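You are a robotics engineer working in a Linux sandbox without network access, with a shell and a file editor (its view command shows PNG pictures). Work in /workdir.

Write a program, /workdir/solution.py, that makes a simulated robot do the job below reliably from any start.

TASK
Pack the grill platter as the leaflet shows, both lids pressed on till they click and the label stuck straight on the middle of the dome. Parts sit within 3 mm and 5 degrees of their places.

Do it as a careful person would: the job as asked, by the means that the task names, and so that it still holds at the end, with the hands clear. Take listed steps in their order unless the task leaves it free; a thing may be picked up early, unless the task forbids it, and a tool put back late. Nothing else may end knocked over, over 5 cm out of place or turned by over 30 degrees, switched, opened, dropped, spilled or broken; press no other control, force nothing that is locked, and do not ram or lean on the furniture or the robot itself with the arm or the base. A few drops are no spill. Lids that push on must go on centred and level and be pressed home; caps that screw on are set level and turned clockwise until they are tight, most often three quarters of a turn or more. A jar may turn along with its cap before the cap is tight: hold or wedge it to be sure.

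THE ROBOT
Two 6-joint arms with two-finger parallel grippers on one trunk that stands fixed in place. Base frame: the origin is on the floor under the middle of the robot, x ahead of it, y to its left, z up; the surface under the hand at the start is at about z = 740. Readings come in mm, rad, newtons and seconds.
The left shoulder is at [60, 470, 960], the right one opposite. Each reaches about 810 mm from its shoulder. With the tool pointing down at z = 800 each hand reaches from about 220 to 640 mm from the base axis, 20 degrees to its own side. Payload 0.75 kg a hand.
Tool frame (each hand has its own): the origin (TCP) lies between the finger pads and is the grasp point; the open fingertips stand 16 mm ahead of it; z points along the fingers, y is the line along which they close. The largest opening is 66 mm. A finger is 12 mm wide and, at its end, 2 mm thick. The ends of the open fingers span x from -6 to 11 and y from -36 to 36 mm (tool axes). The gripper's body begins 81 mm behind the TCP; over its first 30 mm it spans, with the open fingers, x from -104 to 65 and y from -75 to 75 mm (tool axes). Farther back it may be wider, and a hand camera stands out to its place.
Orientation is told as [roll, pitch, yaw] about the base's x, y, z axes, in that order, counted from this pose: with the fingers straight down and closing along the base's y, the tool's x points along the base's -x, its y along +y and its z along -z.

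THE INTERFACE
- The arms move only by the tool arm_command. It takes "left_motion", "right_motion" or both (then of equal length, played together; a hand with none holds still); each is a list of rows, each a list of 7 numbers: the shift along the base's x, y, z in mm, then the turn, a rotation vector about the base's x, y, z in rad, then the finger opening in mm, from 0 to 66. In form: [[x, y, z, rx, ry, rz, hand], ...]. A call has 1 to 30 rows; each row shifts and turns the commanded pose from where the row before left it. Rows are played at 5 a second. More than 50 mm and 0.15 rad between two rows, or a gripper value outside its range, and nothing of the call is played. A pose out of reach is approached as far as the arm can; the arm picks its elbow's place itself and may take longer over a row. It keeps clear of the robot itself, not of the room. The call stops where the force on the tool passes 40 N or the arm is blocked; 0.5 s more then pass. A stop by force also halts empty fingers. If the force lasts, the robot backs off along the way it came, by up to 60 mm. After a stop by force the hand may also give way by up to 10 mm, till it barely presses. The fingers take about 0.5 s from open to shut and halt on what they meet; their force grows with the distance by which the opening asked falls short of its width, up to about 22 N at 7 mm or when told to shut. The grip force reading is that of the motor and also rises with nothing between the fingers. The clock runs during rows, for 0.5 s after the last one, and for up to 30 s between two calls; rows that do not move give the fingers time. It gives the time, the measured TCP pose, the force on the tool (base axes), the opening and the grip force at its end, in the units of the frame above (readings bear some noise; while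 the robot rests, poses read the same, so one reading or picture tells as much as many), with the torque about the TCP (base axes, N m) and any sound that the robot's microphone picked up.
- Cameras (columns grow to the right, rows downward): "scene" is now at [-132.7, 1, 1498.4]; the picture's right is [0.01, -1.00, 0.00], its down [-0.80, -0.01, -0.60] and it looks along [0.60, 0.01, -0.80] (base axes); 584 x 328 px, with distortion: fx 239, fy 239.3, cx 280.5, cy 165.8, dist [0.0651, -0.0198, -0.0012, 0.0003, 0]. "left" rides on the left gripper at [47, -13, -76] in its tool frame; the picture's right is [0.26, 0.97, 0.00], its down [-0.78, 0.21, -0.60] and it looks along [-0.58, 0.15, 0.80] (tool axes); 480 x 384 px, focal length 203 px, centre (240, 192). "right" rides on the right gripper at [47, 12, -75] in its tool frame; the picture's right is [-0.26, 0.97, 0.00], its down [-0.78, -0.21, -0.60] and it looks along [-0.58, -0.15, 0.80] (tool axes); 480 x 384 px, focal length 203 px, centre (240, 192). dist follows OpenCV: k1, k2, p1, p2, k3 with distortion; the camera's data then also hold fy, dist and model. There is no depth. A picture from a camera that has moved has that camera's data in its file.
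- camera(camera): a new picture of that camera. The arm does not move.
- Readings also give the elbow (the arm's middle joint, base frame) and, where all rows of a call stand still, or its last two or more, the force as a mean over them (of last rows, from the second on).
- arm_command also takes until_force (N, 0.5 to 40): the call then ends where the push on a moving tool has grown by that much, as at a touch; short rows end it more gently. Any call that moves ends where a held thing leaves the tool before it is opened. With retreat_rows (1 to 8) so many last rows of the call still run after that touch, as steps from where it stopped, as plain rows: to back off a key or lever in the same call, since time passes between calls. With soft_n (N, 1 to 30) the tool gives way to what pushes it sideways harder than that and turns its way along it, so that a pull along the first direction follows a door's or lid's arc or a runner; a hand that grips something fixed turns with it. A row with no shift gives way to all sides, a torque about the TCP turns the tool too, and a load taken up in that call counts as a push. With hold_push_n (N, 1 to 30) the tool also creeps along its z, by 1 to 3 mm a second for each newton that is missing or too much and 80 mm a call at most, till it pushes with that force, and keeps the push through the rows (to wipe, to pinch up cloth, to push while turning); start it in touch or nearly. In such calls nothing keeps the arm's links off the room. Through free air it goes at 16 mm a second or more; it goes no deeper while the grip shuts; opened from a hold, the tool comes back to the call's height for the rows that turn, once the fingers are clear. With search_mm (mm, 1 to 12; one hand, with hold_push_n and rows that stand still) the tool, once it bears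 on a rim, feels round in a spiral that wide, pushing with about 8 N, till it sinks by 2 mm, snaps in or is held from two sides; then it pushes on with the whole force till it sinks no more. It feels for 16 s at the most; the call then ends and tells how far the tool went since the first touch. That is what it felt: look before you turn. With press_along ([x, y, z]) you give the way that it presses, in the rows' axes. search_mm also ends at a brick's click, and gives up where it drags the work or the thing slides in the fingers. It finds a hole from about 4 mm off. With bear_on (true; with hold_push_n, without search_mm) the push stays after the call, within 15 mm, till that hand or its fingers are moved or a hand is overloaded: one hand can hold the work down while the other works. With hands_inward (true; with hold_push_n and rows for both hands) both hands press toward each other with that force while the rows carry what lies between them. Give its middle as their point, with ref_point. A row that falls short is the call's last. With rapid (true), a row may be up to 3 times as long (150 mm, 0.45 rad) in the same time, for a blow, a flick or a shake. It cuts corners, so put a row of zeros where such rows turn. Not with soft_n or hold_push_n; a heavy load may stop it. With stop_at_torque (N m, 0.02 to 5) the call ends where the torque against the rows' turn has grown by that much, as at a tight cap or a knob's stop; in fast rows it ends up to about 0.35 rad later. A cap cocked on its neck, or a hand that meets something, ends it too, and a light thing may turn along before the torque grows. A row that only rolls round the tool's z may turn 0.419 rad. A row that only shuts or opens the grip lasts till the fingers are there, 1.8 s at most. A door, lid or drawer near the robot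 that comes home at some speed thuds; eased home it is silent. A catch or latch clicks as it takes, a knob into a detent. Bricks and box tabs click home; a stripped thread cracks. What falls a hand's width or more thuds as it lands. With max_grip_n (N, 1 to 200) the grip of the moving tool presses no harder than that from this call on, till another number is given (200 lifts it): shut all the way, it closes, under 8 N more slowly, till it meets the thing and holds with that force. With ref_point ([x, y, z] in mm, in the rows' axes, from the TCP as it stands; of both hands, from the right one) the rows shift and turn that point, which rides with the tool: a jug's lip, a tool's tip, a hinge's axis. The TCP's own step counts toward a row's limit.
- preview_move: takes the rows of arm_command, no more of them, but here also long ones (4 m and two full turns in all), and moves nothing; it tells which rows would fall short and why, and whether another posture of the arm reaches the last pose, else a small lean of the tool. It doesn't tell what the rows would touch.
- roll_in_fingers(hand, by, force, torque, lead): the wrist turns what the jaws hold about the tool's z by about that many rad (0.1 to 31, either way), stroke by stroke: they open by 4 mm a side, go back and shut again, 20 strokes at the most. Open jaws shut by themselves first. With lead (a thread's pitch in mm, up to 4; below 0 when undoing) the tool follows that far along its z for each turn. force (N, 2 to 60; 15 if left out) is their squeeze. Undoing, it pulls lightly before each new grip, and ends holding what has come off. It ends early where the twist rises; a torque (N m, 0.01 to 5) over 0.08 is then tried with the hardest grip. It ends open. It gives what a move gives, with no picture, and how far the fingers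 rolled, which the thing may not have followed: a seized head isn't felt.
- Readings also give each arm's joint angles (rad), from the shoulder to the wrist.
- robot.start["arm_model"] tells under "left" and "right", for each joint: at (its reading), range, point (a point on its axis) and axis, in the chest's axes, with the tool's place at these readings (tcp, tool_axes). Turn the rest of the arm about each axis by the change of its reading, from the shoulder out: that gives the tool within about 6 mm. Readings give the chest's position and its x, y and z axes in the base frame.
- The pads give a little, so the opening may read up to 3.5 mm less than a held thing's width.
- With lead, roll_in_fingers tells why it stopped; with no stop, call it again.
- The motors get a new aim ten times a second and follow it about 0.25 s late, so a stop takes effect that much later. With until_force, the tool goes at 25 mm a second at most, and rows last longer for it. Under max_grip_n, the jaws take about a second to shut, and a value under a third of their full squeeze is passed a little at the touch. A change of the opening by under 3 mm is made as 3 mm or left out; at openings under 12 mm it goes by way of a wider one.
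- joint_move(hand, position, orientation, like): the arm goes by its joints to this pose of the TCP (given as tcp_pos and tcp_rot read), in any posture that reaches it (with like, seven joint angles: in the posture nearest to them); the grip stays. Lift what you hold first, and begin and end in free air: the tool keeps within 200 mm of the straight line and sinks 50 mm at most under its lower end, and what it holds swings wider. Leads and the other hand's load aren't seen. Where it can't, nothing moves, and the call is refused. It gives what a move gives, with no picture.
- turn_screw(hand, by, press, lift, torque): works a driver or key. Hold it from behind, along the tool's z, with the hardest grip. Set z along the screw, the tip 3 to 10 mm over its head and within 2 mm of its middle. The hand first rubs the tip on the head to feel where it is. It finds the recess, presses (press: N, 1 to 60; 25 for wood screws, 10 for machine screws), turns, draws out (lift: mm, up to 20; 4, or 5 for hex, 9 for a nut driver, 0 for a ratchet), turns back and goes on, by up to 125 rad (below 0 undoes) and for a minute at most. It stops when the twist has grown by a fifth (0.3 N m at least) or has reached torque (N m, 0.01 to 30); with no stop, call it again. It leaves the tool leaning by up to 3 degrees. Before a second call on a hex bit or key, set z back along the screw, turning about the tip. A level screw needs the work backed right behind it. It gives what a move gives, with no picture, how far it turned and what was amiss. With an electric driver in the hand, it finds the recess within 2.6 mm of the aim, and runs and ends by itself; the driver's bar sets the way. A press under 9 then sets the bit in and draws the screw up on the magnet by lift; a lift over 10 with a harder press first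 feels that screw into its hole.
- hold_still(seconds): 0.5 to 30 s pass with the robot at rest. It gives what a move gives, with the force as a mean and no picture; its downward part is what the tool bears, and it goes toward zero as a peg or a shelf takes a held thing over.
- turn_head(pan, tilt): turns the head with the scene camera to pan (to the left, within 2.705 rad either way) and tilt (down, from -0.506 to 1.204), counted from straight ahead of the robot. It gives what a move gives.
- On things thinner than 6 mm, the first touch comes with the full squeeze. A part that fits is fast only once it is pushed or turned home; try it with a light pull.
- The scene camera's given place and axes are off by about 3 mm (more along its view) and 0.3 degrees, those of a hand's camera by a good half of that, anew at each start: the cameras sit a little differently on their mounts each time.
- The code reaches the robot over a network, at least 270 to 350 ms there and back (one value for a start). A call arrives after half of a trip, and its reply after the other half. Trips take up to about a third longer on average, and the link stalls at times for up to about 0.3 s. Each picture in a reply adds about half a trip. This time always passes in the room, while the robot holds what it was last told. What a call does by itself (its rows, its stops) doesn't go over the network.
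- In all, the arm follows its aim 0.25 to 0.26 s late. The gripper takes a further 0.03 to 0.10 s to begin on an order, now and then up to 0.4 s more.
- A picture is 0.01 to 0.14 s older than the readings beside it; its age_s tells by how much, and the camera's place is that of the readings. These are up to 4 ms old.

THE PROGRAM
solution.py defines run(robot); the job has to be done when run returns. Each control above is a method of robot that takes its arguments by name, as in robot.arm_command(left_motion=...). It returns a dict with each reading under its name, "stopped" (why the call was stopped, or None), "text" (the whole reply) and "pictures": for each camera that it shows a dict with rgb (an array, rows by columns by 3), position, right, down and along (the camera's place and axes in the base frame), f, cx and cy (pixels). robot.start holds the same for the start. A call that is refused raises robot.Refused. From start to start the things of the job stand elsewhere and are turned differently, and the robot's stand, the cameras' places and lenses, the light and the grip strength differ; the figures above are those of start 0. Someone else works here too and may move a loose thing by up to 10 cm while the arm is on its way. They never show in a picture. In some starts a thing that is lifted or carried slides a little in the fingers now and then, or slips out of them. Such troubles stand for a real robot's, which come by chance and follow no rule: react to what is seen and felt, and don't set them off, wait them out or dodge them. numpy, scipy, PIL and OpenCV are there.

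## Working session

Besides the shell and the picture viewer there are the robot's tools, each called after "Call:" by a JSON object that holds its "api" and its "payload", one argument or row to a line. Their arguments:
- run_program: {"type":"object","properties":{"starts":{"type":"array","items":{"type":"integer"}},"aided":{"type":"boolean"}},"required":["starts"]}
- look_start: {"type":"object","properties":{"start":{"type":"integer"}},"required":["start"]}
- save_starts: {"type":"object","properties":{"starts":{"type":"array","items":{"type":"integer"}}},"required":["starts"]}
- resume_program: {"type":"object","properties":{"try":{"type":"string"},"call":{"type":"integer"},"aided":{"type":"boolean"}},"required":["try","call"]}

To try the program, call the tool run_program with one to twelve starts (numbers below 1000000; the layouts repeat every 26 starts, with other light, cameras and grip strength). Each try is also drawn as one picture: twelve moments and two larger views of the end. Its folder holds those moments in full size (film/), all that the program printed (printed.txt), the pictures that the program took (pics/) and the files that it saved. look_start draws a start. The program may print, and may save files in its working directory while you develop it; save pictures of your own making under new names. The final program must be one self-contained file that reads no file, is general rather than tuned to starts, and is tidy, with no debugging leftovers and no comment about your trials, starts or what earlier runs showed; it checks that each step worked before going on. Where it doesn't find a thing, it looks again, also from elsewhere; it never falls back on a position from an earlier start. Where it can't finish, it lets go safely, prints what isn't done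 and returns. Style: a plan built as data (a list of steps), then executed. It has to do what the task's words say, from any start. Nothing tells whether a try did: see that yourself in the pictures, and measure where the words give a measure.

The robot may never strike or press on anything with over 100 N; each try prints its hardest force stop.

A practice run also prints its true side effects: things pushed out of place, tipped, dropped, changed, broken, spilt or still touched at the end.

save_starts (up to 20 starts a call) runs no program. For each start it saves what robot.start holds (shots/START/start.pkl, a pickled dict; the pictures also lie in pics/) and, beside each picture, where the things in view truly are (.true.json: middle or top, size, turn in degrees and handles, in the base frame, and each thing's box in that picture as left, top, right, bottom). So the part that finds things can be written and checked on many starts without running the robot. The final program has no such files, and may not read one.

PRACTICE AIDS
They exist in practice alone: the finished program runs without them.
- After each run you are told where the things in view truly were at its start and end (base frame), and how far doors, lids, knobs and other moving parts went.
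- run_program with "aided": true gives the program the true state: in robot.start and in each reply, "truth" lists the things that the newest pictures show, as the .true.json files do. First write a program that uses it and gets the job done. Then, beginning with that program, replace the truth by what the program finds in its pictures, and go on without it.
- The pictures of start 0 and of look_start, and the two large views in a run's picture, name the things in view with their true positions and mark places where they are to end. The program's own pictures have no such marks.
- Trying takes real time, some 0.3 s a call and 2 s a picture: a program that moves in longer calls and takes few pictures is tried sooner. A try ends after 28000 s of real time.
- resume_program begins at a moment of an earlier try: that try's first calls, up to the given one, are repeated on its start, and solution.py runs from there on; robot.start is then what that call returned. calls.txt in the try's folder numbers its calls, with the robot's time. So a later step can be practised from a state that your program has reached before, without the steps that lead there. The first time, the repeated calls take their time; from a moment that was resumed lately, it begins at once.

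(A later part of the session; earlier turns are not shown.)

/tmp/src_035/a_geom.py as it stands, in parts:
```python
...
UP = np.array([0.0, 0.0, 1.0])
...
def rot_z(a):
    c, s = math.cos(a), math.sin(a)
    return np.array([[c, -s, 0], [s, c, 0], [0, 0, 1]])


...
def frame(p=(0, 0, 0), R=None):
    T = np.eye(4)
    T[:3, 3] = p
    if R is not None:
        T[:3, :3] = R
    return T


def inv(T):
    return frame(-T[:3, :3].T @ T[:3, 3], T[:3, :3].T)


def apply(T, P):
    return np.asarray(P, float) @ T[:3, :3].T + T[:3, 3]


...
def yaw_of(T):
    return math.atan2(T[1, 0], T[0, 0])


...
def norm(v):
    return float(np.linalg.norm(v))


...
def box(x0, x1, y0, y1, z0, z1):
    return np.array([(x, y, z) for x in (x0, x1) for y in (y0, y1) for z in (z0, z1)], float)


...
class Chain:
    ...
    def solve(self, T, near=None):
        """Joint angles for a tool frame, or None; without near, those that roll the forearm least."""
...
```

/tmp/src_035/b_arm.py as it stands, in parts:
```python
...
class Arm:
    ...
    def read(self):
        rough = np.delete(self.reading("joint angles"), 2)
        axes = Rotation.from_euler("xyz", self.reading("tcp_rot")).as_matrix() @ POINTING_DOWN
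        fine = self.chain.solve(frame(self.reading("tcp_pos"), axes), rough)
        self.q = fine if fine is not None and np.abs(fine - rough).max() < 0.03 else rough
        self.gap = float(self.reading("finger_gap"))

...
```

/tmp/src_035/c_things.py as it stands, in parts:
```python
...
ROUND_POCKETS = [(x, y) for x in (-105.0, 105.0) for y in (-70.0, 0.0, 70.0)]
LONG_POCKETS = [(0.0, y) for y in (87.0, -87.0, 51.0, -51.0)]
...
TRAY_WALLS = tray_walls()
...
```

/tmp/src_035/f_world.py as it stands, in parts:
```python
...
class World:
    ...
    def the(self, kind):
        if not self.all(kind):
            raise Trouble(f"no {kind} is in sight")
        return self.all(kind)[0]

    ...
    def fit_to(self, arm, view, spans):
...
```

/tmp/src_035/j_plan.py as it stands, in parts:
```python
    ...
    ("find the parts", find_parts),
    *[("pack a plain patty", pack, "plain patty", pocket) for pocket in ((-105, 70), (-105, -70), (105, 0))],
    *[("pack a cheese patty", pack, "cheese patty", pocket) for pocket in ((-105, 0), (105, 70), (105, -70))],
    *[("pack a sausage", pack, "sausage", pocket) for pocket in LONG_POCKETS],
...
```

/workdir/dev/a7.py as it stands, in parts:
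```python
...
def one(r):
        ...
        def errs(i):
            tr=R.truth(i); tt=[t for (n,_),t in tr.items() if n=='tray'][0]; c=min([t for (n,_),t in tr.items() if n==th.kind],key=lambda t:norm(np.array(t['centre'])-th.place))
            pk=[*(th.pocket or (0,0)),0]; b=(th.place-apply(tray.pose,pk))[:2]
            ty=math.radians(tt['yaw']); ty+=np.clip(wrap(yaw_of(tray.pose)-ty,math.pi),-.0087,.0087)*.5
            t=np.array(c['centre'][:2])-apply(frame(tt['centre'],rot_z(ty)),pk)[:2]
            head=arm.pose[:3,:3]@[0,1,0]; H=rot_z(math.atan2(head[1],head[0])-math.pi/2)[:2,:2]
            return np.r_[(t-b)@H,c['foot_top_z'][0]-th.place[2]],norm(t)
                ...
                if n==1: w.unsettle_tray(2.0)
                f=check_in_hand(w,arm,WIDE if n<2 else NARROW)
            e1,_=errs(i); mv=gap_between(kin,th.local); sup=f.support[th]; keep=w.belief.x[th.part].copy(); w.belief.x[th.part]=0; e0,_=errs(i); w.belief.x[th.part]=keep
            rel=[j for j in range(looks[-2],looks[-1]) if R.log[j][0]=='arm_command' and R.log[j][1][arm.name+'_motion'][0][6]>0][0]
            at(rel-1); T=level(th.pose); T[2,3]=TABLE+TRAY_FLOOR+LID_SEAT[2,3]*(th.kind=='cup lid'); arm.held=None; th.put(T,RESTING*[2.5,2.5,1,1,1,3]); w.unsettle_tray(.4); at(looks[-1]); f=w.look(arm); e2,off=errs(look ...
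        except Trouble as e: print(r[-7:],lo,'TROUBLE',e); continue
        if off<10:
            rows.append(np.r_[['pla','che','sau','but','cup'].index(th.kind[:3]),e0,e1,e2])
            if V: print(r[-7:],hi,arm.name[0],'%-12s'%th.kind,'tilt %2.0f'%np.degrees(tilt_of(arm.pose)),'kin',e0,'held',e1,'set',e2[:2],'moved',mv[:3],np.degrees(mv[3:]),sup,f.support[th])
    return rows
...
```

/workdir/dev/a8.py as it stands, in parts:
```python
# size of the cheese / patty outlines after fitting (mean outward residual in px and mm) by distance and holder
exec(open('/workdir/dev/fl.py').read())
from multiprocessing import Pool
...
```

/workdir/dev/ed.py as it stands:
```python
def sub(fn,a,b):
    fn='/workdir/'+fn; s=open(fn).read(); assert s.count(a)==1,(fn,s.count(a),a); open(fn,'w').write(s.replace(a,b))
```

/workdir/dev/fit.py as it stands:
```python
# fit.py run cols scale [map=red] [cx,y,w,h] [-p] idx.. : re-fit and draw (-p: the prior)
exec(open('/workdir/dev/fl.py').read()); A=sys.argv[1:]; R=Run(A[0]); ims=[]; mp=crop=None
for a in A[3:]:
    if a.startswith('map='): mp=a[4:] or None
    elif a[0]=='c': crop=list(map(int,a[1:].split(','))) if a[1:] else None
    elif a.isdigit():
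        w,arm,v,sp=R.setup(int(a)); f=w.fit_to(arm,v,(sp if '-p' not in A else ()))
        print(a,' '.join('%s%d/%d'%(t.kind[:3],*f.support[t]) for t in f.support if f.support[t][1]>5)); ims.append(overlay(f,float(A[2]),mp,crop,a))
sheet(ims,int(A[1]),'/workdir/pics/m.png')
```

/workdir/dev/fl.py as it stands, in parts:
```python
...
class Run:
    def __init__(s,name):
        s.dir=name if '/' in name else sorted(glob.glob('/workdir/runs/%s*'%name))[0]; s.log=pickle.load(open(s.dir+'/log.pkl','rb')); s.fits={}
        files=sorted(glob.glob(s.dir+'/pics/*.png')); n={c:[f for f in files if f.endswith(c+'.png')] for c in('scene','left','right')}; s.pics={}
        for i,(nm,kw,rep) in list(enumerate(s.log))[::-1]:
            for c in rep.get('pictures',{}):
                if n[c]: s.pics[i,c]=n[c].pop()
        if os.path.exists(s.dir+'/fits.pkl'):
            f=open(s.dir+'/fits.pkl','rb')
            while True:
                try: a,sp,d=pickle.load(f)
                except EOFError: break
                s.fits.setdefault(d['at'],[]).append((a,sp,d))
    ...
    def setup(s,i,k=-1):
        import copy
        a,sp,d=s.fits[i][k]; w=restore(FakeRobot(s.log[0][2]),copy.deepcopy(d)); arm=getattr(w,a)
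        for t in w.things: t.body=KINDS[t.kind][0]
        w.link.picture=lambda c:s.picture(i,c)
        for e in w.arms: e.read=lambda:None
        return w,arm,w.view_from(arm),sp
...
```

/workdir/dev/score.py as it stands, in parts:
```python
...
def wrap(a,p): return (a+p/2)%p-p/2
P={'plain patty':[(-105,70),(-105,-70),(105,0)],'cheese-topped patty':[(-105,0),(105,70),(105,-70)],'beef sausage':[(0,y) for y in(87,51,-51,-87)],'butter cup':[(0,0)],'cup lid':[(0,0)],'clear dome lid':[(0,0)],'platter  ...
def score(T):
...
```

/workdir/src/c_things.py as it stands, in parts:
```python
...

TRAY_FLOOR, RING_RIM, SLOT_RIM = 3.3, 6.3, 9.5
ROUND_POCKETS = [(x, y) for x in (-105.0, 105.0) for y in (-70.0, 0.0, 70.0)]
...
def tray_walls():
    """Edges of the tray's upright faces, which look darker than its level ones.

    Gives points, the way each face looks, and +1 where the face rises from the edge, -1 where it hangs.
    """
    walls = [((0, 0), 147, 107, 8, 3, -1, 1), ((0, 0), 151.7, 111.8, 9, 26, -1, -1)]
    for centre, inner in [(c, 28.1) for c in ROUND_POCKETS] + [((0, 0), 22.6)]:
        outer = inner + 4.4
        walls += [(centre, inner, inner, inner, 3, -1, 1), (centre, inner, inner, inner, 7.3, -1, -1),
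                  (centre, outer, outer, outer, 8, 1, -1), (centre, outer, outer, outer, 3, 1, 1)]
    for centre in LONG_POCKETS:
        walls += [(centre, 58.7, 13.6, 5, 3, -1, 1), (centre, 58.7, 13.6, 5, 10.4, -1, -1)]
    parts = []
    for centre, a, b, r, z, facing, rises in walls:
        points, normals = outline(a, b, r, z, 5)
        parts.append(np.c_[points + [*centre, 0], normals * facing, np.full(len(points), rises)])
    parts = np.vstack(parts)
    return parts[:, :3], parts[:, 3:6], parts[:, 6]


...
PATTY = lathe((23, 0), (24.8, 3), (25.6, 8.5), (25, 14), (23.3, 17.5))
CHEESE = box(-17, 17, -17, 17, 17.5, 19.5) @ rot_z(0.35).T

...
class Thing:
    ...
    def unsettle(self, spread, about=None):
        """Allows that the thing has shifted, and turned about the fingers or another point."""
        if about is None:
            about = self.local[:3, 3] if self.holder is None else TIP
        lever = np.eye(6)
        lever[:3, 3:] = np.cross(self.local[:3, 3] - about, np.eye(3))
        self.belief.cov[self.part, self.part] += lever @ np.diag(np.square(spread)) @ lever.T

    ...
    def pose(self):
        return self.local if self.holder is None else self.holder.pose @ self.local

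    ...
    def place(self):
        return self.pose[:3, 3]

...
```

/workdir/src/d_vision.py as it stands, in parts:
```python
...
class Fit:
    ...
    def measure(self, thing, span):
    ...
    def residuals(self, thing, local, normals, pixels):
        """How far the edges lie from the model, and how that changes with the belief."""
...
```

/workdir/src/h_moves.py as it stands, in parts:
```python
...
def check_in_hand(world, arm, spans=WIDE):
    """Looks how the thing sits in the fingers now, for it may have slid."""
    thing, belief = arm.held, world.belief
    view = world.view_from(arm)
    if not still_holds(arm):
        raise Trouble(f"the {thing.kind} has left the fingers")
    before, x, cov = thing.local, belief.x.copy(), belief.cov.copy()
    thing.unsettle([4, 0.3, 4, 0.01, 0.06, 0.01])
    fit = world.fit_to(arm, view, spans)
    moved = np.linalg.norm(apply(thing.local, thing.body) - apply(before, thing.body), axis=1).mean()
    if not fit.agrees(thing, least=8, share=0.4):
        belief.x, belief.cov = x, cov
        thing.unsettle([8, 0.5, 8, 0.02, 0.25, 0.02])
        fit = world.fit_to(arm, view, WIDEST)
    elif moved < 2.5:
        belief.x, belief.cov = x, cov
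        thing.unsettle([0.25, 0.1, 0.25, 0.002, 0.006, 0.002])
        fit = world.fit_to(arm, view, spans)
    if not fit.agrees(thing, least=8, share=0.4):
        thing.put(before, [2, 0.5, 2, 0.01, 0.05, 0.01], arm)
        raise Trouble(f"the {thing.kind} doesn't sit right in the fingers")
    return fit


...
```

```bash
cd /workdir; export OMP_NUM_THREADS=1 OPENBLAS_NUM_THREADS=1; cat > /tmp/ed1.py <<'E'
exec(open('/workdir/dev/ed.py').read())
sub('src/c_things.py','box(-17, 17, -17, 17, 17.5, 19.5)','box(-16.6, 16.6, -16.6, 16.6, 17.5, 19.5)')
sub('src/h_moves.py','''    thing.unsettle([4, 0.3, 4, 0.01, 0.06, 0.01])
    fit = world.fit_to(arm, view, spans)
    moved = np.linalg.norm(apply(thing.local, thing.body) - apply(before, thing.body), axis=1).mean()
''','''    thing.unsettle([0.8, 0.3, 0.8, 0.01, 0.06, 0.01])
    belief.cov[thing.part, thing.part][:3, :3] += np.outer(arm.pose[2, :3], arm.pose[2, :3]) * 4 ** 2
    fit = world.fit_to(arm, view, spans)
    moved = np.linalg.norm(apply(thing.local, thing.body) - apply(before, thing.body), axis=1).mean()
''')
sub('dev/a7.py',"print(r[-7:],hi,arm.name[0],'%-12s'%th.kind,","print(r[-7:],hi,arm.name[0],'%-12s'%th.kind,'%-11s'%(th.pocket,),'hd %4.0f'%np.degrees(yaw_of(arm.pose@frame(R=rot_z(math.pi/2)))-math.pi/2),")
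E
python3 /tmp/ed1.py; python3 dev/a7.py patty,sausage,cup 035 -v | sort -k6,7 -k3,3 | cut -c1-200
```

```text
_start1 354 l cup lid      None        hd  -59 tilt 32 kin [  0.7   0.2   0.9] held [  0.7   0.3   0.3] set [ -0.9   0.2] moved [ -0.3  -0.2  -0.5] [  0.2  -0.4  -0.1] (91, 91) (102, 112)
_start2 357 l cup lid      None        hd  -58 tilt 26 kin [  0.7  -0.5   0.6] held [  0.6  -0.2   0.2] set [ -1.1   0.0] moved [ -0.3  -0.3  -0.3] [  0.0  -0.5  -0.0] (84, 85) (86, 97)
_start6 363 l cup lid      None        hd  -67 tilt 37 kin [  1.3   0.2   0.1] held [  0.9   0.3   0.1] set [ -4.0  -0.2] moved [ -0.3  -0.0   0.2] [  0.3   0.2  -0.2] (79, 85) (58, 101)
_start6 387 l cup lid      None        hd  -25 tilt  7 kin [ -1.6  -0.4   3.1] held [  0.3  -0.7  -1.7] set [ -0.8   0.4] moved [  1.5   0.2  -5.0] [ -1.5   6.6   0.1] (94, 94) (102, 103)
_start4 420 r cup lid      None        hd   52 tilt 44 kin [  1.2  -0.3   0.9] held [  1.0  -0.3   0.9] set [  0.2  -0.7] moved [ -0.1   0.1   0.2] [  0.3  -0.5  -0.3] (79, 83) (95, 106)
_start1 310 l butter cup   (0, 0)      hd  -70 tilt 31 kin [  0.5  -0.3  -1.3] held [  0.9  -0.2  -0.2] set [ -0.1  -0.4] moved [  0.9  -0.2   0.7] [  0.4  -1.4  -0.2] (64, 64) (82, 82)
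_start2 307 l butter cup   (0, 0)      hd  -58 tilt 43 kin [  0.3  -0.4   0.3] held [ -0.6  -0.6  -0.6] set [  0.0  -0.5] moved [ -1.3   0.2  -0.1] [ -0.3  -0.8   0.3] (46, 57) (79, 79)
_start4 397 l butter cup   (0, 0)      hd  -47 tilt  8 kin [  1.7  -0.2  -0.5] held [  1.2  -0.2  -0.7] set [  0.5   0.1] moved [ -0.5  -0.0  -0.1] [  0.4  -0.3  -0.0] (72, 72) (71, 71)
_start6 289 l butter cup   (0, 0)      hd  -66 tilt 27 kin [ -0.1   0.0  -0.1] held [ -0.3  -0.0  -0.2] set [ -0.9   0.1] moved [ -0.2   0.0  -0.1] [ -0.0  -0.1   0.0] (63, 63) (77, 77)
_start1 78 l plain patty  (-105, -70) hd -249 tilt 35 kin [ -0.9   0.7   0.3] held [ -1.7   0.6   0.3] set [ -0.8   0.7] moved [ -0.7   0.1   0.5] [ -0.0  -1.7   0.0] (85, 85) (99, 106)
_start2 74 l plain patty  (-105, -70) hd -248 tilt 35 kin [  0.1   0.3  -1.3] held [ -0.7   0.3  -1.8] set [ -1.1   0.6] moved [ -0.9   0.0   0.0] [ -0.2  -1.0   0.2] (73, 73) (92, 95)
_start3 58 l plain patty  (-105, -70) hd -261 tilt 35 kin [  0.4  -0.3  -1.4] held [ -0.4  -0.2  -1.5] set [ -1.6  -0.4] moved [ -0.7  -0.1   0.4] [ -0.3  -0.9   0.2] (73, 74) (94, 95)
_start4 81 l plain patty  (-105, -70) hd  -26 tilt 14 kin [  0.5  -0.3   0.1] held [  0.3  -0.3   0.6] set [  0.1  -0.0] moved [ -0.1  -0.0   0.5] [  0.3  -1.4  -0.1] (83, 83) (87, 87)
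_start5 56 l plain patty  (-105, -70) hd -258 tilt 31 kin [  1.1   0.4  -0.4] held [  0.3   0.4  -0.6] set [ -1.1  -0.4] moved [ -0.8  -0.1   0.2] [ -0.2  -0.7   0.1] (81, 81) (99, 99)
_start6 64 l plain patty  (-105, -70) hd -257 tilt 29 kin [  0.7   0.9  -0.4] held [ -0.7   0.9  -0.7] set [ -2.1   0.1] moved [ -1.4  -0.0   0.5] [ -0.3  -1.5   0.1] (76, 76) (93, 93)
_start1 37 l plain patty  (-105, 70)  hd  -49 tilt 19 kin [  0.2  -0.1   0.5] held [ -0.6  -0.2   0.8] set [ -1.1  -0.5] moved [ -0.7   0.1   0.6] [  0.0  -2.6   0.0] (86, 87) (93, 93)
_start2 49 l plain patty  (-105, 70)  hd  -48 tilt 18 kin [  0.7  -0.1   1.1] held [ -0.3  -0.4   0.7] set [  0.1  -0.4] moved [ -1.1   0.3  -0.0] [  0.1  -1.3  -0.0] (80, 80) (87, 87)
_start3 35 l plain patty  (-105, 70)  hd  -51 tilt 12 kin [  2.6  -0.3  -1.4] held [  1.6  -0.3  -1.4] set [  0.8  -0.0] moved [ -1.0  -0.0   0.2] [  0.0  -1.5   0.0] (80, 80) (81, 84)
_start4 37 l plain patty  (-105, 70)  hd  -66 tilt 33 kin [  2.1  -0.1  -2.3] held [  1.1   0.1  -1.7] set [  0.4  -0.8] moved [ -0.5  -0.2   1.0] [ -0.1  -2.3   0.1] (76, 78) (81, 95)
_start5 35 l plain patty  (-105, 70)  hd  -39 tilt 14 kin [  1.2  -0.7   0.2] held [  0.5  -0.7   0.3] set [  0.3   0.2] moved [ -0.6  -0.0   0.2] [  0.1  -1.8  -0.0] (83, 83) (88, 88)
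_start6 39 l plain patty  (-105, 70)  hd   73 tilt 15 kin [  0.1   0.2  -0.3] held [ -0.2   0.2  -0.1] set [ -0.6   0.3] moved [ -0.2  -0.0   0.3] [ -0.0  -0.1  -0.0] (79, 79) (87, 87)
_start1 128 l plain patty  (105, 0)    hd  -59 tilt 18 kin [  0.6   0.8  -5.5] held [  0.1   0.9   0.6] set [ -0.8   1.3] moved [  1.2  -0.2   5.9] [  0.3   2.2  -0.1] (87, 87) (88, 88)
_start2 117 l plain patty  (105, 0)    hd  -67 tilt 15 kin [ -0.4   0.3  -0.8] held [ -0.7   0.2  -0.8] set [ -1.4   0.2] moved [ -0.4   0.1   0.1] [  0.1   0.1  -0.0] (79, 79) (82, 84)
_start3 105 l plain patty  (105, 0)    hd  -41 tilt 23 kin [  1.3   0.3   0.1] held [  0.3   0.7  -0.3] set [  0.0  -0.1] moved [ -1.1  -0.4   0.0] [  0.1   0.6  -0.1] (80, 80) (88, 88)
_start4 139 l plain patty  (105, 0)    hd  -47 tilt 25 kin [  0.8   0.6   0.2] held [  0.1   0.4   0.5] set [ -0.1   0.8] moved [ -0.5   0.2   0.6] [ -0.2  -2.5   0.1] (83, 84) (94, 94)
_start5 99 l plain patty  (105, 0)    hd  -48 tilt 22 kin [ -0.9  -0.3  -0.1] held [ -0.8  -0.2   0.3] set [ -0.8   0.4] moved [  0.3  -0.1   0.3] [  0.2   0.3  -0.1] (83, 83) (92, 92)
_start6 112 l plain patty  (105, 0)    hd  -65 tilt 14 kin [  1.4   0.4   1.5] held [ -0.4   0.4   1.2] set [ -0.3   0.5] moved [ -1.8   0.1   0.1] [  0.4  -0.9  -0.0] (84, 84) (88, 88)
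_start4 115 r plain patty  (105, 0)    hd   63 tilt 32 kin [  1.9   0.4  -0.0] held [  1.9   0.4   1.0] set [  2.1  -0.7] moved [  0.6   0.0   0.9] [  0.2  -0.5  -0.1] (86, 86) (96, 102)
cup 5 kin mean [  0.5  -0.1   1.1] sd [  1.1   0.3   1.1] | held mean [  0.7  -0.1  -0.0] sd [  0.2   0.4   0.9] | set mean [ -1.3  -0.1] sd [  1.4   0.4] |
but 4 kin mean [  0.6  -0.2  -0.4] sd [  0.7   0.2   0.6] | held mean [  0.3  -0.3  -0.4] sd [  0.8   0.2   0.2] | set mean [ -0.1  -0.2] sd [  0.5   0.2] |
pla 19 kin mean [  0.7   0.2  -0.5] sd [  0.9   0.4   1.5] | held mean [ -0.0   0.2  -0.1] sd [  0.8   0.4   0.9] | set mean [ -0.4   0.1] sd [  0.9   0.5] |
sau 22 kin mean [  1.0  -0.1  -1.0] sd [  0.8   1.5   2.3] | held mean [  0.8  -0.2  -1.0] sd [  0.6   0.5   1.8] | set mean [  0.5   0.2] sd [  0.5   0.4] |
che 18 kin mean [  1.1   0.0  -0.8] sd [  0.9   0.8   1.4] | held mean [  0.3   0.2  -0.6] sd [  0.9   0.9   1.6] | set mean [  0.2   0.3] sd [  1.3   0.7] |
_start1 148 l cheese patty (-105, 0)   hd  -59 tilt 28 kin [  2.1  -0.2  -1.6] held [  1.0  -0.0  -2.2] set [  0.3   0.1] moved [ -1.2  -0.2  -0.0] [  0.4   1.0   0.1] (96, 121) (138, 157)
_start2 135 l cheese patty (-105, 0)   hd  -57 tilt 29 kin [  1.5  -0.7  -1.2] held [  0.9  -0.6  -2.0] set [  0.1   0.3] moved [ -0.9  -0.1  -0.4] [  0.1   0.9  -0.1] (97, 115) (135, 153)
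_start3 122 l cheese patty (-105, 0)   hd  -51 tilt 23 kin [  1.9   0.5  -1.3] held [  1.1   0.7  -1.4] set [  1.2   1.2] moved [ -0.8  -0.2   0.2] [  0.1   0.1  -0.3] (102, 112) (140, 143)
_start4 180 l cheese patty (-105, 0)   hd  -26 tilt 11 kin [ -1.2  -1.3  -0.2] held [ -1.5  -1.2   1.0] set [  1.0  -0.3] moved [  0.0  -0.1   1.2] [  0.3  -1.2  -0.4] (133, 143) (138, 139)
_start5 119 l cheese patty (-105, 0)   hd  -59 tilt 18 kin [  1.6   1.0  -2.1] held [  0.5   0.9  -1.3] set [ -0.3   1.2] moved [ -0.8   0.1   1.0] [  0.8  -2.0   0.5] (138, 138) (151, 152)
_start6 129 l cheese patty (-105, 0)   hd  -66 tilt 15 kin [  1.4   0.1  -2.0] held [  0.9  -0.0  -1.7] set [ -0.0  -0.3] moved [ -0.4   0.2   0.4] [  0.7   0.4   0.2] (116, 133) (137, 145)
_start1 216 r cheese patty (105, -70)  hd   41 tilt 36 kin [  0.5  -1.2   1.3] held [ -0.9  -0.9   0.6] set [  0.7  -0.5] moved [ -1.5  -0.3   0.2] [  0.5  -1.1  -0.9] (100, 113) (124, 150)
_start2 205 r cheese patty (105, -70)  hd   42 tilt 36 kin [  1.8  -0.6   0.3] held [  0.1  -0.3   0.5] set [  1.1  -0.3] moved [ -1.3  -0.3   1.2] [  0.6  -1.1  -0.4] (108, 120) (150, 164)
_start3 174 r cheese patty (105, -70)  hd   39 tilt 36 kin [  0.9   0.1   1.5] held [ -0.9   0.4   1.0] set [  1.3   0.3] moved [ -1.8  -0.3   0.7] [  0.7  -1.4  -0.7] (109, 116) (147, 149)
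_start4 222 r cheese patty (105, -70)  hd   53 tilt 15 kin [ -0.1  -1.3   1.5] held [  0.6  -1.1   2.8] set [  1.4  -0.8] moved [  1.0  -0.2   1.1] [  0.4  -0.1   0.1] (152, 152) (152, 152)
_start5 172 r cheese patty (105, -70)  hd   43 tilt 28 kin [  1.6   0.1   0.6] held [  0.1   0.3   0.7] set [  1.6  -0.3] moved [ -1.3  -0.2   0.8] [  0.6  -1.3  -1.0] (132, 141) (163, 170)
_start6 188 r cheese patty (105, -70)  hd   44 tilt 36 kin [  0.9   1.0   0.4] held [ -0.8   1.5   1.2] set [  1.1   0.8] moved [ -0.9  -0.6   1.6] [  0.1  -1.6  -1.3] (105, 122) (168, 171)
_start1 191 l cheese patty (105, 70)   hd  -39 tilt 29 kin [  0.3   1.1  -1.9] held [  0.4   1.5  -1.1] set [ -0.4   1.1] moved [  0.5  -0.5   0.7] [  0.3   0.5  -0.1] (130, 134) (159, 159)
_start2 181 l cheese patty (105, 70)   hd  -36 tilt 21 kin [  0.3   0.6  -0.5] held [  0.2   0.8  -0.4] set [ -1.0   1.0] moved [ -0.1  -0.1   0.1] [  0.3   0.8   0.2] (126, 129) (138, 143)
_start3 147 l cheese patty (105, 70)   hd  -51 tilt 42 kin [  1.8   0.2  -2.9] held [  1.7   0.7  -2.6] set [ -1.8   0.8] moved [  0.1  -0.5   0.3] [ -0.1   1.1  -0.8] (84, 104) (132, 153)
_start5 135 l cheese patty (105, 70)   hd  -59 tilt 34 kin [  0.9  -0.5  -1.7] held [  0.1  -0.3  -2.6] set [ -2.1   0.8] moved [ -1.2  -0.2  -0.3] [  0.3   0.8   0.0] (108, 117) (147, 163)
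_start6 147 l cheese patty (105, 70)   hd  -56 tilt 33 kin [  1.0   1.7  -2.7] held [ -0.0   1.7  -3.7] set [ -2.2   0.8] moved [ -1.3  -0.1  -0.2] [  0.3   1.3   0.0] (84, 109) (136, 155)
_start4 201 r cheese patty (105, 70)   hd   61 tilt 41 kin [  2.7  -0.2  -1.2] held [  2.2  -0.4  -0.4] set [  2.2  -1.3] moved [  0.2   0.2   1.0] [  0.2  -0.5  -0.3] (102, 116) (143, 167)
_start1 290 l sausage      (0.0, -51.0) hd  -89 tilt  3 kin [  1.3  -0.9  -4.2] held [  1.6  -0.7  -3.3] set [  0.7   0.1] moved [  0.2  -0.2   0.9] [ -0.0   1.5  -0.1] (128, 129) (124, 124)
_start2 284 l sausage      (0.0, -51.0) hd  -88 tilt  1 kin [  0.7  -0.6   0.4] held [  1.0  -0.5   0.3] set [  1.0   0.1] moved [  0.3  -0.0  -0.1] [  0.0   0.5  -0.2] (118, 118) (119, 119)
_start3 265 l sausage      (0.0, -51.0) hd  -91 tilt  7 kin [  0.6   1.2  -2.9] held [  0.5   0.3  -2.9] set [  0.6  -0.5] moved [ -0.1   0.8  -0.1] [  0.1   0.5  -0.1] (118, 118) (118, 118)
_start4 351 l sausage      (0.0, -51.0) hd  -87 tilt  9 kin [ -0.2   2.6   4.3] held [  0.5   0.8  -0.6] set [  0.4   0.6] moved [  0.3   1.1  -5.1] [  0.2  -0.9   0.4] (130, 132) (129, 129)
_start6 269 l sausage      (0.0, -51.0) hd  -85 tilt  1 kin [  0.4  -0.9  -0.4] held [  0.3  -0.7  -0.0] set [ -0.3  -0.6] moved [ -0.2  -0.2   0.3] [ -0.0   0.6  -0.1] (122, 122) (109, 110)
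_start1 255 l sausage      (0.0, -87.0) hd  -89 tilt  8 kin [  2.3   1.5  -3.1] held [  1.5   0.4  -3.2] set [  0.7   0.2] moved [ -0.8   1.2  -0.3] [  0.2   0.1   0.1] (129, 129) (122, 122)
_start2 247 l sausage      (0.0, -87.0) hd  -88 tilt  8 kin [  1.3   1.2  -4.0] held [  1.4   0.3  -3.9] set [  0.4  -0.3] moved [  0.1   0.9  -0.1] [  0.1   0.5   0.1] (119, 119) (118, 118)
_start3 225 l sausage      (0.0, -87.0) hd  -90 tilt  7 kin [  0.7   0.9  -1.1] held [  0.4  -0.1  -1.1] set [  0.1  -0.4] moved [ -0.3   1.0  -0.1] [  0.1   0.6  -0.4] (118, 118) (118, 118)
_start4 307 l sausage      (0.0, -87.0) hd  -85 tilt  6 kin [  2.3   2.4   5.3] held [  1.9   0.6  -1.4] set [  0.8   0.3] moved [ -0.1   1.0  -6.9] [  0.2  -1.5   0.3] (133, 133) (121, 121)
_start6 230 l sausage      (0.0, -87.0) hd  -85 tilt  8 kin [  1.0   1.3  -1.3] held [  0.5   0.1  -1.3] set [  0.1   0.5] moved [ -0.6   1.1  -0.2] [  0.2   0.3  -0.1] (122, 122) (119, 119)
_start1 273 l sausage      (0.0, 51.0) hd  -89 tilt  6 kin [  0.8   0.1  -2.8] held [  1.3   0.2  -1.8] set [  0.5   0.1] moved [  0.6  -0.0   0.9] [ -0.0   1.4  -0.1] (125, 130) (130, 130)
_start2 265 l sausage      (0.0, 51.0) hd  -88 tilt  5 kin [  2.0  -0.5  -3.3] held [  1.3  -0.5  -3.3] set [  0.4   0.1] moved [ -0.6   0.0   0.1] [  0.0   0.7  -0.1] (114, 114) (121, 121)
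_start3 245 l sausage      (0.0, 51.0) hd  -91 tilt 10 kin [  1.4  -1.6  -1.0] held [  0.7  -0.7   0.7] set [ -0.1   0.1] moved [ -0.4  -1.1   1.7] [ -0.2   0.1  -0.3] (106, 114) (115, 115)
_start4 331 l sausage      (0.0, 51.0) hd  -86 tilt 15 kin [  1.1  -0.8  -0.7] held [  0.3   0.0   2.3] set [  1.3   0.6] moved [ -0.0  -1.2   3.0] [ -0.2  -1.0  -0.3] (107, 116) (105, 105)
_start6 249 l sausage      (0.0, 51.0) hd  -85 tilt  8 kin [  0.8  -1.1  -3.9] held [  0.7  -0.1  -3.4] set [ -0.0  -0.4] moved [ -0.1  -1.1   0.4] [ -0.1   0.1  -0.0] (118, 118) (102, 102)
_start1 237 l sausage      (0.0, 87.0) hd  -89 tilt 17 kin [  1.0  -1.7   0.3] held [  0.7  -0.7   0.7] set [  0.9   0.5] moved [ -0.3  -1.0   0.4] [ -0.2   0.5  -0.2] (124, 125) (104, 104)
_start2 229 l sausage      (0.0, 87.0) hd  -88 tilt 10 kin [ -0.1  -1.5  -1.5] held [ -0.2  -0.6  -0.2] set [ -0.1  -0.2] moved [ -0.0  -1.1   1.2] [ -0.2   0.5  -0.4] (116, 116) (116, 116)
_start3 202 l sausage      (0.0, 87.0) hd   90 tilt 21 kin [ -0.3   2.6  -1.1] held [  0.7   0.6   1.2] set [  0.5   0.1] moved [  0.6   2.6   2.0] [  0.0   0.4   0.3] (109, 109) (104, 106)
_start4 264 l sausage      (0.0, 87.0) hd  -86 tilt 21 kin [  1.3  -1.6  -2.3] held [  0.9  -0.8  -2.0] set [  0.8   1.0] moved [ -0.4  -0.8   0.3] [ -0.1  -1.0   0.1] (118, 119) (107, 107)
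_start4 284 l sausage      (0.0, 87.0) hd  -86 tilt 26 kin [  1.1  -1.3   0.1] held [  0.7  -0.4   0.6] set [  1.1   1.0] moved [ -0.2  -0.9   0.5] [ -0.0   0.4  -0.3] (108, 111) (103, 103)
_start5 201 l sausage      (0.0, 87.0) hd  -87 tilt 27 kin [  2.6  -1.5  -0.0] held [  1.2  -0.3  -0.1] set [  1.2   0.5] moved [ -1.3  -1.2   0.4] [ -0.2   0.4  -0.1] (105, 109) (102, 102)
_start6 209 l sausage      (0.0, 87.0) hd  -85 tilt  6 kin [  0.3  -1.4   0.2] held [ -0.4  -0.6   1.8] set [ -0.8   0.3] moved [ -0.7  -0.9   1.5] [ -0.1  -0.1  -0.2] (115, 115) (106, 106)
```

```bash
cd /workdir; export OMP_NUM_THREADS=1 OPENBLAS_NUM_THREADS=1; cat > dev/a9.py <<'E'
# bundle adjustment of the tray model
exec(open('/workdir/dev/fl.py').read())
from multiprocessing import Pool
cv2.setNumThreads(1); np.set_printoptions(formatter={'float':lambda v:'%.2f'%v})
WP,WF,WR=TRAY_WALLS
def kind(p):
    c=min([(0,0)]+ROUND_POCKETS,key=lambda c:norm(p[:2]-c))
    if norm(p[:2]-c)<33.5 and not (c==(0,0) and norm(p[:2])>30): return ('cup' if c==(0,0) else 'ring'),c
    if abs(p[0])<62 and abs(p[1])<102.5: return 'slot',min(LONG_POCKETS,key=lambda c:norm(p[:2]-c))
    return 'wall',(0,0)
names=['px','py','py0','s87','s51','outx','outy','outz']; D=[]
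for p,f,r in zip(WP,WF,WR):
    k,c=kind(p); out=(f[:2]@(p[:2]-c))>0; key=k+('_out' if out else '_in')+('_foot' if r>0 else '_top'); d={}
    if k in('slot','wall'): d[key+' a']=np.array([abs(f[0])*np.sign(p[0]),0,0]); d[key+' b']=np.array([0,abs(f[1])*np.sign(p[1]-c[1]),0])
    else: d[key+' r']=f*(1 if out else -1)
    d[key+' z']=UP
    if k=='ring': d['px']=np.array([np.sign(c[0]),0,0]); d['py']=np.array([0,np.sign(c[1]),0]); d['py0']=np.array([0,1.,0])
    if k=='slot': d['s%d'%abs(c[1])]=np.array([0,np.sign(c[1]),0])
    D.append(d); names+=[n for n in d if n not in names]
names+=['px_dark','px_shade']; N=len(names); DM=np.zeros((len(WP),N,3))
for i,d in enumerate(D):
    for n,v in d.items(): DM[i,names.index(n)]=v
def one(r):
    R=Run(r); H=np.zeros((N,N)); b=np.zeros(N)
    for i in sorted(R.fits):
        w,arm,v,sp=R.setup(i); tray=w.the('tray')
        if norm(w.the('dome').place[:2]-tray.place[:2])<200: break
        f=w.fit_to(arm,v,sp)
        if f.support[tray][0]<130: continue
        A=[];y=[];W=[]; Rt=tray.pose[:3,:3]
        for g,(local,n,px,sh,_) in enumerate(f.measure(tray,2)[0]):
            res,J,zoom=f.residuals(tray,local,n,px); Jp=J[:,tray.part]; pull=Jp[:,:3]@Rt; G=np.zeros((len(res),N))
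            if sh==4: G=np.einsum('nkj,nj->nk',DM[np.linalg.norm(local[:,None]-WP,axis=2).argmin(1)],pull); G[:,-1]=1
            else:
                G[:,5]=pull[:,0]*local[:,0]/160; G[:,6]=pull[:,1]*local[:,1]/120; G[:,7]=pull[:,2]*(local[:,2]>12); G[:,-2]=1
            A.append(np.c_[Jp,G]); y.append(res); W.append(1/(.5**2+res**2)*.15)
        A,y,W=np.vstack(A),np.concatenate(y),np.concatenate(W); h=A.T@(A*W[:,None]); g=A.T@(W*y); h[:6,:6]+=np.diag(1/np.array([3,3,3,.02,.02,.02])**2)
        K=h[6:,:6]@np.linalg.inv(h[:6,:6]); H+=h[6:,6:]-K@h[:6,6:]; b+=g[6:]-K@g[:6]
    return H,b
out=Pool(2).map(one,sorted(sum([glob.glob('/workdir/runs/%s*'%n) for n in sys.argv[1:]],[])))
P=np.eye(N)/1.**2; P[5,5]=P[6,6]=P[7,7]=1/.03**2
H=sum(o[0] for o in out)+P; x=np.linalg.solve(H,sum(o[1] for o in out)); each=np.array([np.linalg.solve(o[0]+P,o[1]) for o in out])
for k,n in enumerate(names): print('%-18s %5.2f +- %.2f'%(n,x[k],np.sqrt(np.linalg.inv(H)[k,k])),each[:,k])
E
python3 dev/a9.py 035
```

```text
px                 -0.59 +- 0.04 [-0.58 -0.56 -0.60 -0.68 -0.50 -0.58]
py                 -0.12 +- 0.03 [-0.06 -0.16 -0.07 -0.19 -0.10 -0.07]
py0                -0.07 +- 0.03 [-0.08 -0.10 -0.01 -0.11 -0.10 -0.04]
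s87                -0.26 +- 0.04 [-0.31 -0.24 -0.16 -0.26 -0.45 -0.20]
s51                -0.16 +- 0.03 [-0.15 -0.21 -0.14 -0.14 -0.22 -0.08]
outx                0.03 +- 0.03 [0.01 0.01 0.01 -0.00 0.01 0.01]
outy               -0.01 +- 0.03 [-0.01 -0.01 0.00 0.01 -0.01 -0.01]
outz                0.03 +- 0.03 [0.00 0.01 0.00 0.01 0.00 0.00]
wall_in_foot a      0.28 +- 0.08 [0.11 0.56 0.30 0.22 0.26 0.15]
wall_in_foot b      0.22 +- 0.06 [0.24 0.54 0.21 0.08 0.08 0.16]
wall_in_foot z     -0.26 +- 0.09 [-0.40 -0.46 -0.31 -0.17 -0.34 -0.23]
wall_in_top a       0.38 +- 0.07 [0.37 0.17 0.22 0.47 0.25 0.44]
wall_in_top b       0.31 +- 0.06 [0.35 0.13 0.34 0.41 0.27 0.35]
wall_in_top z      -0.62 +- 0.07 [-0.79 -0.57 -0.57 -0.42 -0.71 -0.78]
ring_in_foot r     -0.14 +- 0.06 [-0.06 -0.08 -0.14 -0.21 -0.07 -0.15]
ring_in_foot z      0.54 +- 0.10 [0.03 0.43 0.51 0.74 0.22 0.51]
ring_in_top r      -0.14 +- 0.06 [-0.02 -0.15 -0.13 -0.19 -0.16 -0.13]
ring_in_top z      -0.07 +- 0.09 [-0.27 -0.13 -0.20 0.23 -0.23 -0.19]
ring_out_top r     -0.14 +- 0.04 [-0.09 -0.14 -0.08 -0.14 -0.14 -0.13]
ring_out_top z     -0.01 +- 0.09 [-0.06 -0.10 -0.05 0.34 -0.20 -0.11]
ring_out_foot r    -0.05 +- 0.04 [-0.01 -0.06 -0.02 -0.04 0.01 -0.07]
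ring_out_foot z     0.22 +- 0.08 [-0.01 0.43 0.15 0.32 0.22 0.00]
cup_in_foot r      -0.15 +- 0.08 [-0.17 -0.13 -0.08 -0.14 -0.23 -0.12]
cup_in_foot z       0.74 +- 0.11 [0.49 0.64 0.55 0.81 0.76 0.71]
cup_in_top r       -0.13 +- 0.08 [-0.07 -0.15 -0.06 -0.14 -0.16 -0.02]
cup_in_top z        0.49 +- 0.12 [0.35 0.25 0.33 0.84 0.28 0.25]
cup_out_top r      -0.01 +- 0.07 [-0.06 -0.01 -0.01 -0.05 -0.04 -0.03]
cup_out_top z       0.69 +- 0.12 [0.49 0.43 0.64 1.00 0.30 0.54]
cup_out_foot r      0.04 +- 0.07 [0.10 0.01 -0.03 0.02 0.07 0.11]
cup_out_foot z      0.35 +- 0.13 [0.13 0.35 0.18 0.34 0.34 0.27]
slot_in_foot a     -0.56 +- 0.07 [-0.58 -0.52 -0.46 -0.74 -0.70 -0.58]
slot_in_foot b     -0.20 +- 0.05 [-0.22 -0.12 -0.02 -0.28 -0.44 -0.26]
slot_in_foot z      0.42 +- 0.08 [0.20 0.48 0.10 0.48 0.70 0.41]
slot_in_top a      -0.08 +- 0.08 [-0.13 0.20 0.10 0.21 -0.17 -0.24]
slot_in_top b       0.55 +- 0.08 [0.41 0.60 0.51 0.65 0.59 0.46]
slot_in_top z      -0.43 +- 0.09 [-0.42 -0.75 -0.53 -0.18 -0.51 -0.42]
px_dark            -0.28 +- 0.04 [-0.37 -0.42 -0.29 -0.17 -0.35 -0.26]
px_shade            0.11 +- 0.02 [0.04 0.14 0.13 0.05 0.12 0.10]
```

```bash
cd /workdir; export OMP_NUM_THREADS=1 OPENBLAS_NUM_THREADS=1; cat > /tmp/ed1.py <<'E'
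exec(open('/workdir/dev/ed.py').read())
s=open('src/c_things.py').read(); a=s.index('TRAY_FLOOR, RING_RIM'); b=s.index('    parts = []\n    for centre, a, b')
s=s[:a]+'''TRAY_FLOOR, RING_RIM, SLOT_RIM = 3.6, 6.0, 9.2
PLAIN_POCKETS = [(-104, 70), (-104, -70), (104, 0)]
CHEESE_POCKETS = [(-104, 0), (104, 70), (104, -70)]
ROUND_POCKETS = PLAIN_POCKETS + CHEESE_POCKETS
LONG_POCKETS = [(0, y) for y in (86.5, -86.5, 50.7, -50.7)]


def tray_walls():
    """Edges of the tray's upright faces, which look darker than its level ones.

    Gives points, the way each face looks, and +1 where the face rises from the edge, -1 where it hangs.
    """
    walls = [((0, 0), 147.3, 107.2, 8, 2.8, -1, 1), ((0, 0), 152.1, 112.1, 9, 25.4, -1, -1)]
    for centre, inner in [(c, 28) for c in ROUND_POCKETS] + [((0, 0), 22.5)]:
        outer = inner + 4.4
        walls += [(centre, inner, inner, inner, TRAY_FLOOR, -1, 1), (centre, inner, inner, inner, 7.4, -1, -1),
                  (centre, outer, outer, outer, 8.1, 1, -1), (centre, outer, outer, outer, TRAY_FLOOR, 1, 1)]
    for centre in LONG_POCKETS:
        walls += [(centre, 58.1, 13.4, 5, TRAY_FLOOR, -1, 1), (centre, 58.6, 14.1, 5, 10, -1, -1)]
'''+s[b:]
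open('src/c_things.py','w').write(s)
sub('src/j_plan.py','((-105, 70), (-105, -70), (105, 0))','PLAIN_POCKETS')
sub('src/j_plan.py','((-105, 0), (105, 70), (105, -70))','CHEESE_POCKETS')
sub('dev/a9.py',"d['s%d'%abs(c[1])]","d['s87' if abs(c[1])>70 else 's51']")
sub('dev/a7.py',"pk=[*(th.pocket or (0,0)),0]","pk=[*min(ROUND_POCKETS+LONG_POCKETS+[(0,0)],key=lambda c:norm(np.array(c)-(th.pocket or (0,0)))),0]")
s=open('dev/score.py').read().replace('105','104').replace('(87,51,-51,-87)','(86.5,50.7,-50.7,-86.5)'); open('dev/score.py','w').write(s)
E
python3 /tmp/ed1.py; python3 dev/a9.py 035 | cut -c1-36 | paste - - ; python3 dev/score.py 035 | cut -c1-120;  python3 dev/a7.py patty,sausage,cup 035
```

```text
px                  0.00 +- 0.03 [-0	py                 -0.15 +- 0.03 [-0
py0                -0.08 +- 0.03 [-0	s87                -0.07 +- 0.04 [-0
s51                -0.02 +- 0.03 [-0	outx                0.03 +- 0.03 [0.
outy               -0.01 +- 0.03 [-0	outz                0.04 +- 0.03 [0.
wall_in_foot a      0.09 +- 0.07 [0.	wall_in_foot b      0.12 +- 0.06 [0.
wall_in_foot z     -0.19 +- 0.09 [-0	wall_in_top a       0.20 +- 0.06 [0.
wall_in_top b       0.15 +- 0.05 [0.	wall_in_top z      -0.30 +- 0.07 [-0
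ring_in_foot r     -0.09 +- 0.06 [0.	ring_in_foot z      0.18 +- 0.10 [-0
ring_in_top r      -0.07 +- 0.05 [-0	ring_in_top z      -0.11 +- 0.09 [-0
ring_out_top r     -0.08 +- 0.04 [-0	ring_out_top z     -0.08 +- 0.09 [-0
ring_out_foot r     0.04 +- 0.04 [0.	ring_out_foot z    -0.07 +- 0.08 [-0
cup_in_foot r      -0.07 +- 0.07 [-0	cup_in_foot z       0.33 +- 0.11 [0.
cup_in_top r       -0.04 +- 0.08 [-0	cup_in_top z        0.42 +- 0.12 [0.
cup_out_top r      -0.00 +- 0.07 [-0	cup_out_top z       0.55 +- 0.13 [0.
cup_out_foot r      0.12 +- 0.07 [0.	cup_out_foot z      0.01 +- 0.14 [-0
slot_in_foot a     -0.22 +- 0.06 [-0	slot_in_foot b     -0.10 +- 0.05 [-0
slot_in_foot z      0.09 +- 0.07 [-0	slot_in_top a       0.25 +- 0.08 [0.
slot_in_top b       0.55 +- 0.07 [0.	slot_in_top z      -0.49 +- 0.08 [-0
px_dark            -0.31 +- 0.04 [-0	px_shade            0.11 +- 0.02 [0.
035_start1 pla 2.8/1 2.2/2 1.0/-3 | che 2.2/1 1.0/0 1.0/2 | beesau 1.1/1 2.1/1 0.5/1 1.0/0 | butcup 1.0/0@760 | cuplid 1
035_start2 pla 0.7/2 0.8/0 1.1/0 | che 2.5/0 2.5/1 0.9/1 | beesau 0.6/1 1.4/1 0.6/0 0.8/1 | butcup 0.0/0@760 | cuplid 0.
035_start3 pla 2.6/4 1.4/0 2.0/-1 | che 2.2/1 2.4/7 1.6/2 | beesau 3.1/1 0.8/0 1.1/0 0.7/0 | butcup 192.1/0@762 | cuplid
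035_start4 pla 2.1/0 1.7/-1 1.4/1 | che 2.6/-1 1.6/1 0.7/-1 | beesau 0.7/1 1.4/1 1.7/1 0.8/1 | butcup 1.0/0@760 | cuplid
035_start5 pla 3.0/0 1.4/0 1.0/0 | che 2.3/-2 2.9/0 1.1/3 | beesau 3.8/1 163.4/-2 142.3/-2 116.4/-2 | butcup 287.4/0@756
035_start6 pla 0.6/-1 1.9/-2 1.8/-3 | che 3.0/5 2.2/6 1.5/4 | beesau 1.0/1 0.7/1 1.0/1 0.6/1 | butcup 1.4/0@760 | cuplid
pla 19 kin mean [  0.9   0.0  -0.5] sd [  0.8   0.4   1.4] | held mean [  0.1   0.0  -0.2] sd [  0.7   0.4   0.9] | set mean [ -0.1   0.0] sd [  0.6   0.5] |
che 18 kin mean [  1.0  -0.3  -1.1] sd [  0.9   0.8   1.0] | held mean [  0.3  -0.2  -1.0] sd [  0.8   0.8   1.3] | set mean [  0.2   0.0] sd [  0.9   0.7] |
sau 22 kin mean [  0.7  -0.0  -0.9] sd [  0.8   1.4   2.3] | held mean [  0.4  -0.1  -0.9] sd [  0.6   0.4   1.7] | set mean [  0.2   0.2] sd [  0.6   0.4] |
but 4 kin mean [  0.2  -0.2   0.0] sd [  0.7   0.1   0.5] | held mean [ -0.0  -0.2  -0.1] sd [  0.7   0.1   0.2] | set mean [  0.0  -0.1] sd [  0.5   0.2] |
cup 5 kin mean [  0.1  -0.1   1.4] sd [  1.0   0.2   1.1] | held mean [  0.4  -0.1   0.2] sd [  0.3   0.3   0.8] | set mean [ -1.2  -0.1] sd [  1.4   0.4] |
```

```bash
cd /workdir; for s in 1 4 6; do echo start $s; grep LABEL runs/035_start$s/trace.txt | cut -c1-12,50-260 | sed 's/.*LABEL/LABEL/' ; done; python3 dev/fit.py 035_start2 3 2.6 c110,100,240,200 449 453 462; cp pics/m.png pics/m1.png;  python3 dev/pic.py 035_start2 3 1.3 420 422 432 437 449 453; python3 - <<'E'
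import cv2,numpy as np
a=cv2.imread('/workdir/pics/m1.png');b=cv2.imread('/workdir/pics/m.png');w=max(a.shape[1],b.shape[1])
cv2.imwrite('/workdir/pics/m.png',np.vstack([cv2.copyMakeBorder(i,0,0,0,w-i.shape[1],0) for i in(a,b)]))
E
```

```text
start 1
396 PEEL_LAB
420 PASS_LAB
440 LAY_LABE
LABEL [  2.0   0.9] -0.0 tilt 15[[515.0, 193.0, 822.0], -90.0, 841.0] [[515.0, 201.0, 789.0], 90.0, 820.0]
LABEL [  0.1   0.2] 0.4 tilt 15[[515.0, 195.0, 823.0], -91.0, 843.0] [[515.0, 201.0, 789.0], 90.0, 820.0]
LABEL [  0.8   1.3] 1.0 tilt 4[[515.0, 198.0, 815.0], -91.0, 827.0] [[514.0, 201.0, 789.0], 90.0, 820.0]
LABEL [ -1.1   2.0] -1.0 tilt 0[[516.0, 201.0, 803.0], -91.0, 804.0] [[514.0, 201.0, 789.0], 90.0, 820.0]
LABEL [ -1.0   2.3] -1.0 tilt 0[[516.0, 201.0, 803.0], -91.0, 804.0] [[514.0, 201.0, 789.0], 90.0, 820.0]
start 4
473 PEEL_LAB
497 PASS_LAB
513 LAY_LABE
LABEL [  2.0   2.2] 1.1 tilt 15[[500.0, 101.0, 822.0], -87.0, 841.0] [[497.0, 108.0, 789.0], -86.0, 820.0]
LABEL [  1.2  -0.2] -0.0 tilt 15[[496.0, 102.0, 822.0], -87.0, 840.0] [[497.0, 108.0, 789.0], -86.0, 820.0]
LABEL [  1.9   0.4] 0.8 tilt 4[[497.0, 104.0, 815.0], -87.0, 827.0] [[497.0, 108.0, 789.0], -86.0, 820.0]
LABEL [ -0.5   2.0] 0.3 tilt 15[[496.0, 104.0, 822.0], -88.0, 840.0] [[494.0, 108.0, 789.0], -87.0, 820.0]
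LABEL [ -0.3  -0.6] 0.2 tilt 15[[494.0, 104.0, 822.0], -89.0, 841.0] [[494.0, 108.0, 789.0], -87.0, 820.0]
LABEL [  2.3   0.7] 0.8 tilt 4[[494.0, 104.0, 814.0], -88.0, 826.0] [[493.0, 108.0, 789.0], -87.0, 820.0]
LABEL [  1.4   2.7] -1.0 tilt 15[[493.0, 106.0, 821.0], -89.0, 838.0] [[489.0, 111.0, 789.0], -87.0, 820.0]
LABEL [  0.5   0.3] -0.6 tilt 15[[490.0, 107.0, 820.0], -89.0, 838.0] [[489.0, 111.0, 789.0], -87.0, 820.0]
LABEL [  0.6   1.4] 0.3 tilt 4[[489.0, 109.0, 815.0], -88.0, 827.0] [[488.0, 111.0, 789.0], -87.0, 820.0]
LABEL [ -0.8   1.0] -1.5 tilt 0[[489.0, 112.0, 803.0], -88.0, 804.0] [[489.0, 111.0, 789.0], -87.0, 820.0]
LABEL [ -0.9   1.1] -1.3 tilt 0[[489.0, 112.0, 803.0], -88.0, 804.0] [[489.0, 111.0, 789.0], -87.0, 820.0]
start 6
425 PEEL_LAB
446 PASS_LAB
462 LAY_LABE
LABEL [  3.3  -1.2] 0.7 tilt 15[[492.0, 209.0, 821.0], -86.0, 840.0] [[492.0, 217.0, 789.0], -86.0, 820.0]
LABEL [ -0.0   0.3] 0.2 tilt 15[[493.0, 213.0, 822.0], -86.0, 840.0] [[492.0, 217.0, 789.0], -86.0, 820.0]
LABEL [  1.5   0.0] 0.4 tilt 4[[493.0, 213.0, 815.0], -86.0, 827.0] [[492.0, 217.0, 789.0], -86.0, 820.0]
LABEL [ -1.1   0.9] -0.5 tilt 0[[492.0, 218.0, 803.0], -86.0, 804.0] [[492.0, 218.0, 789.0], -86.0, 820.0]
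LABEL [ -1.2   0.8] -0.5 tilt 0[[492.0, 218.0, 803.0], -86.0, 804.0] [[492.0, 218.0, 789.0], -86.0, 820.0]
449 tra31/35 fee73/88 lab54/57 pla24/24 pla20/20 che20/20 che32/45 che19/21 sau11/19 sau116/116 sau5/44 cup30/30 dom79/172
453 tra29/34 fee86/90 lab65/66 pla31/31 pla16/16 che13/16 che29/39 che14/14 sau117/120 cup17/17 dom86/179
462 tra69/69 fee31/34 lab160/162 pla36/41 pla32/37 che0/6 che123/142 che70/72 sau11/11 sau98/98 sau11/18 dom147/317Traceback (most recent call last):
  File "/workdir/dev/pic.py", line 13, in <module>
    f=m[k]; i=cv2.imread(f)
      ~^^^
KeyError: 432
```

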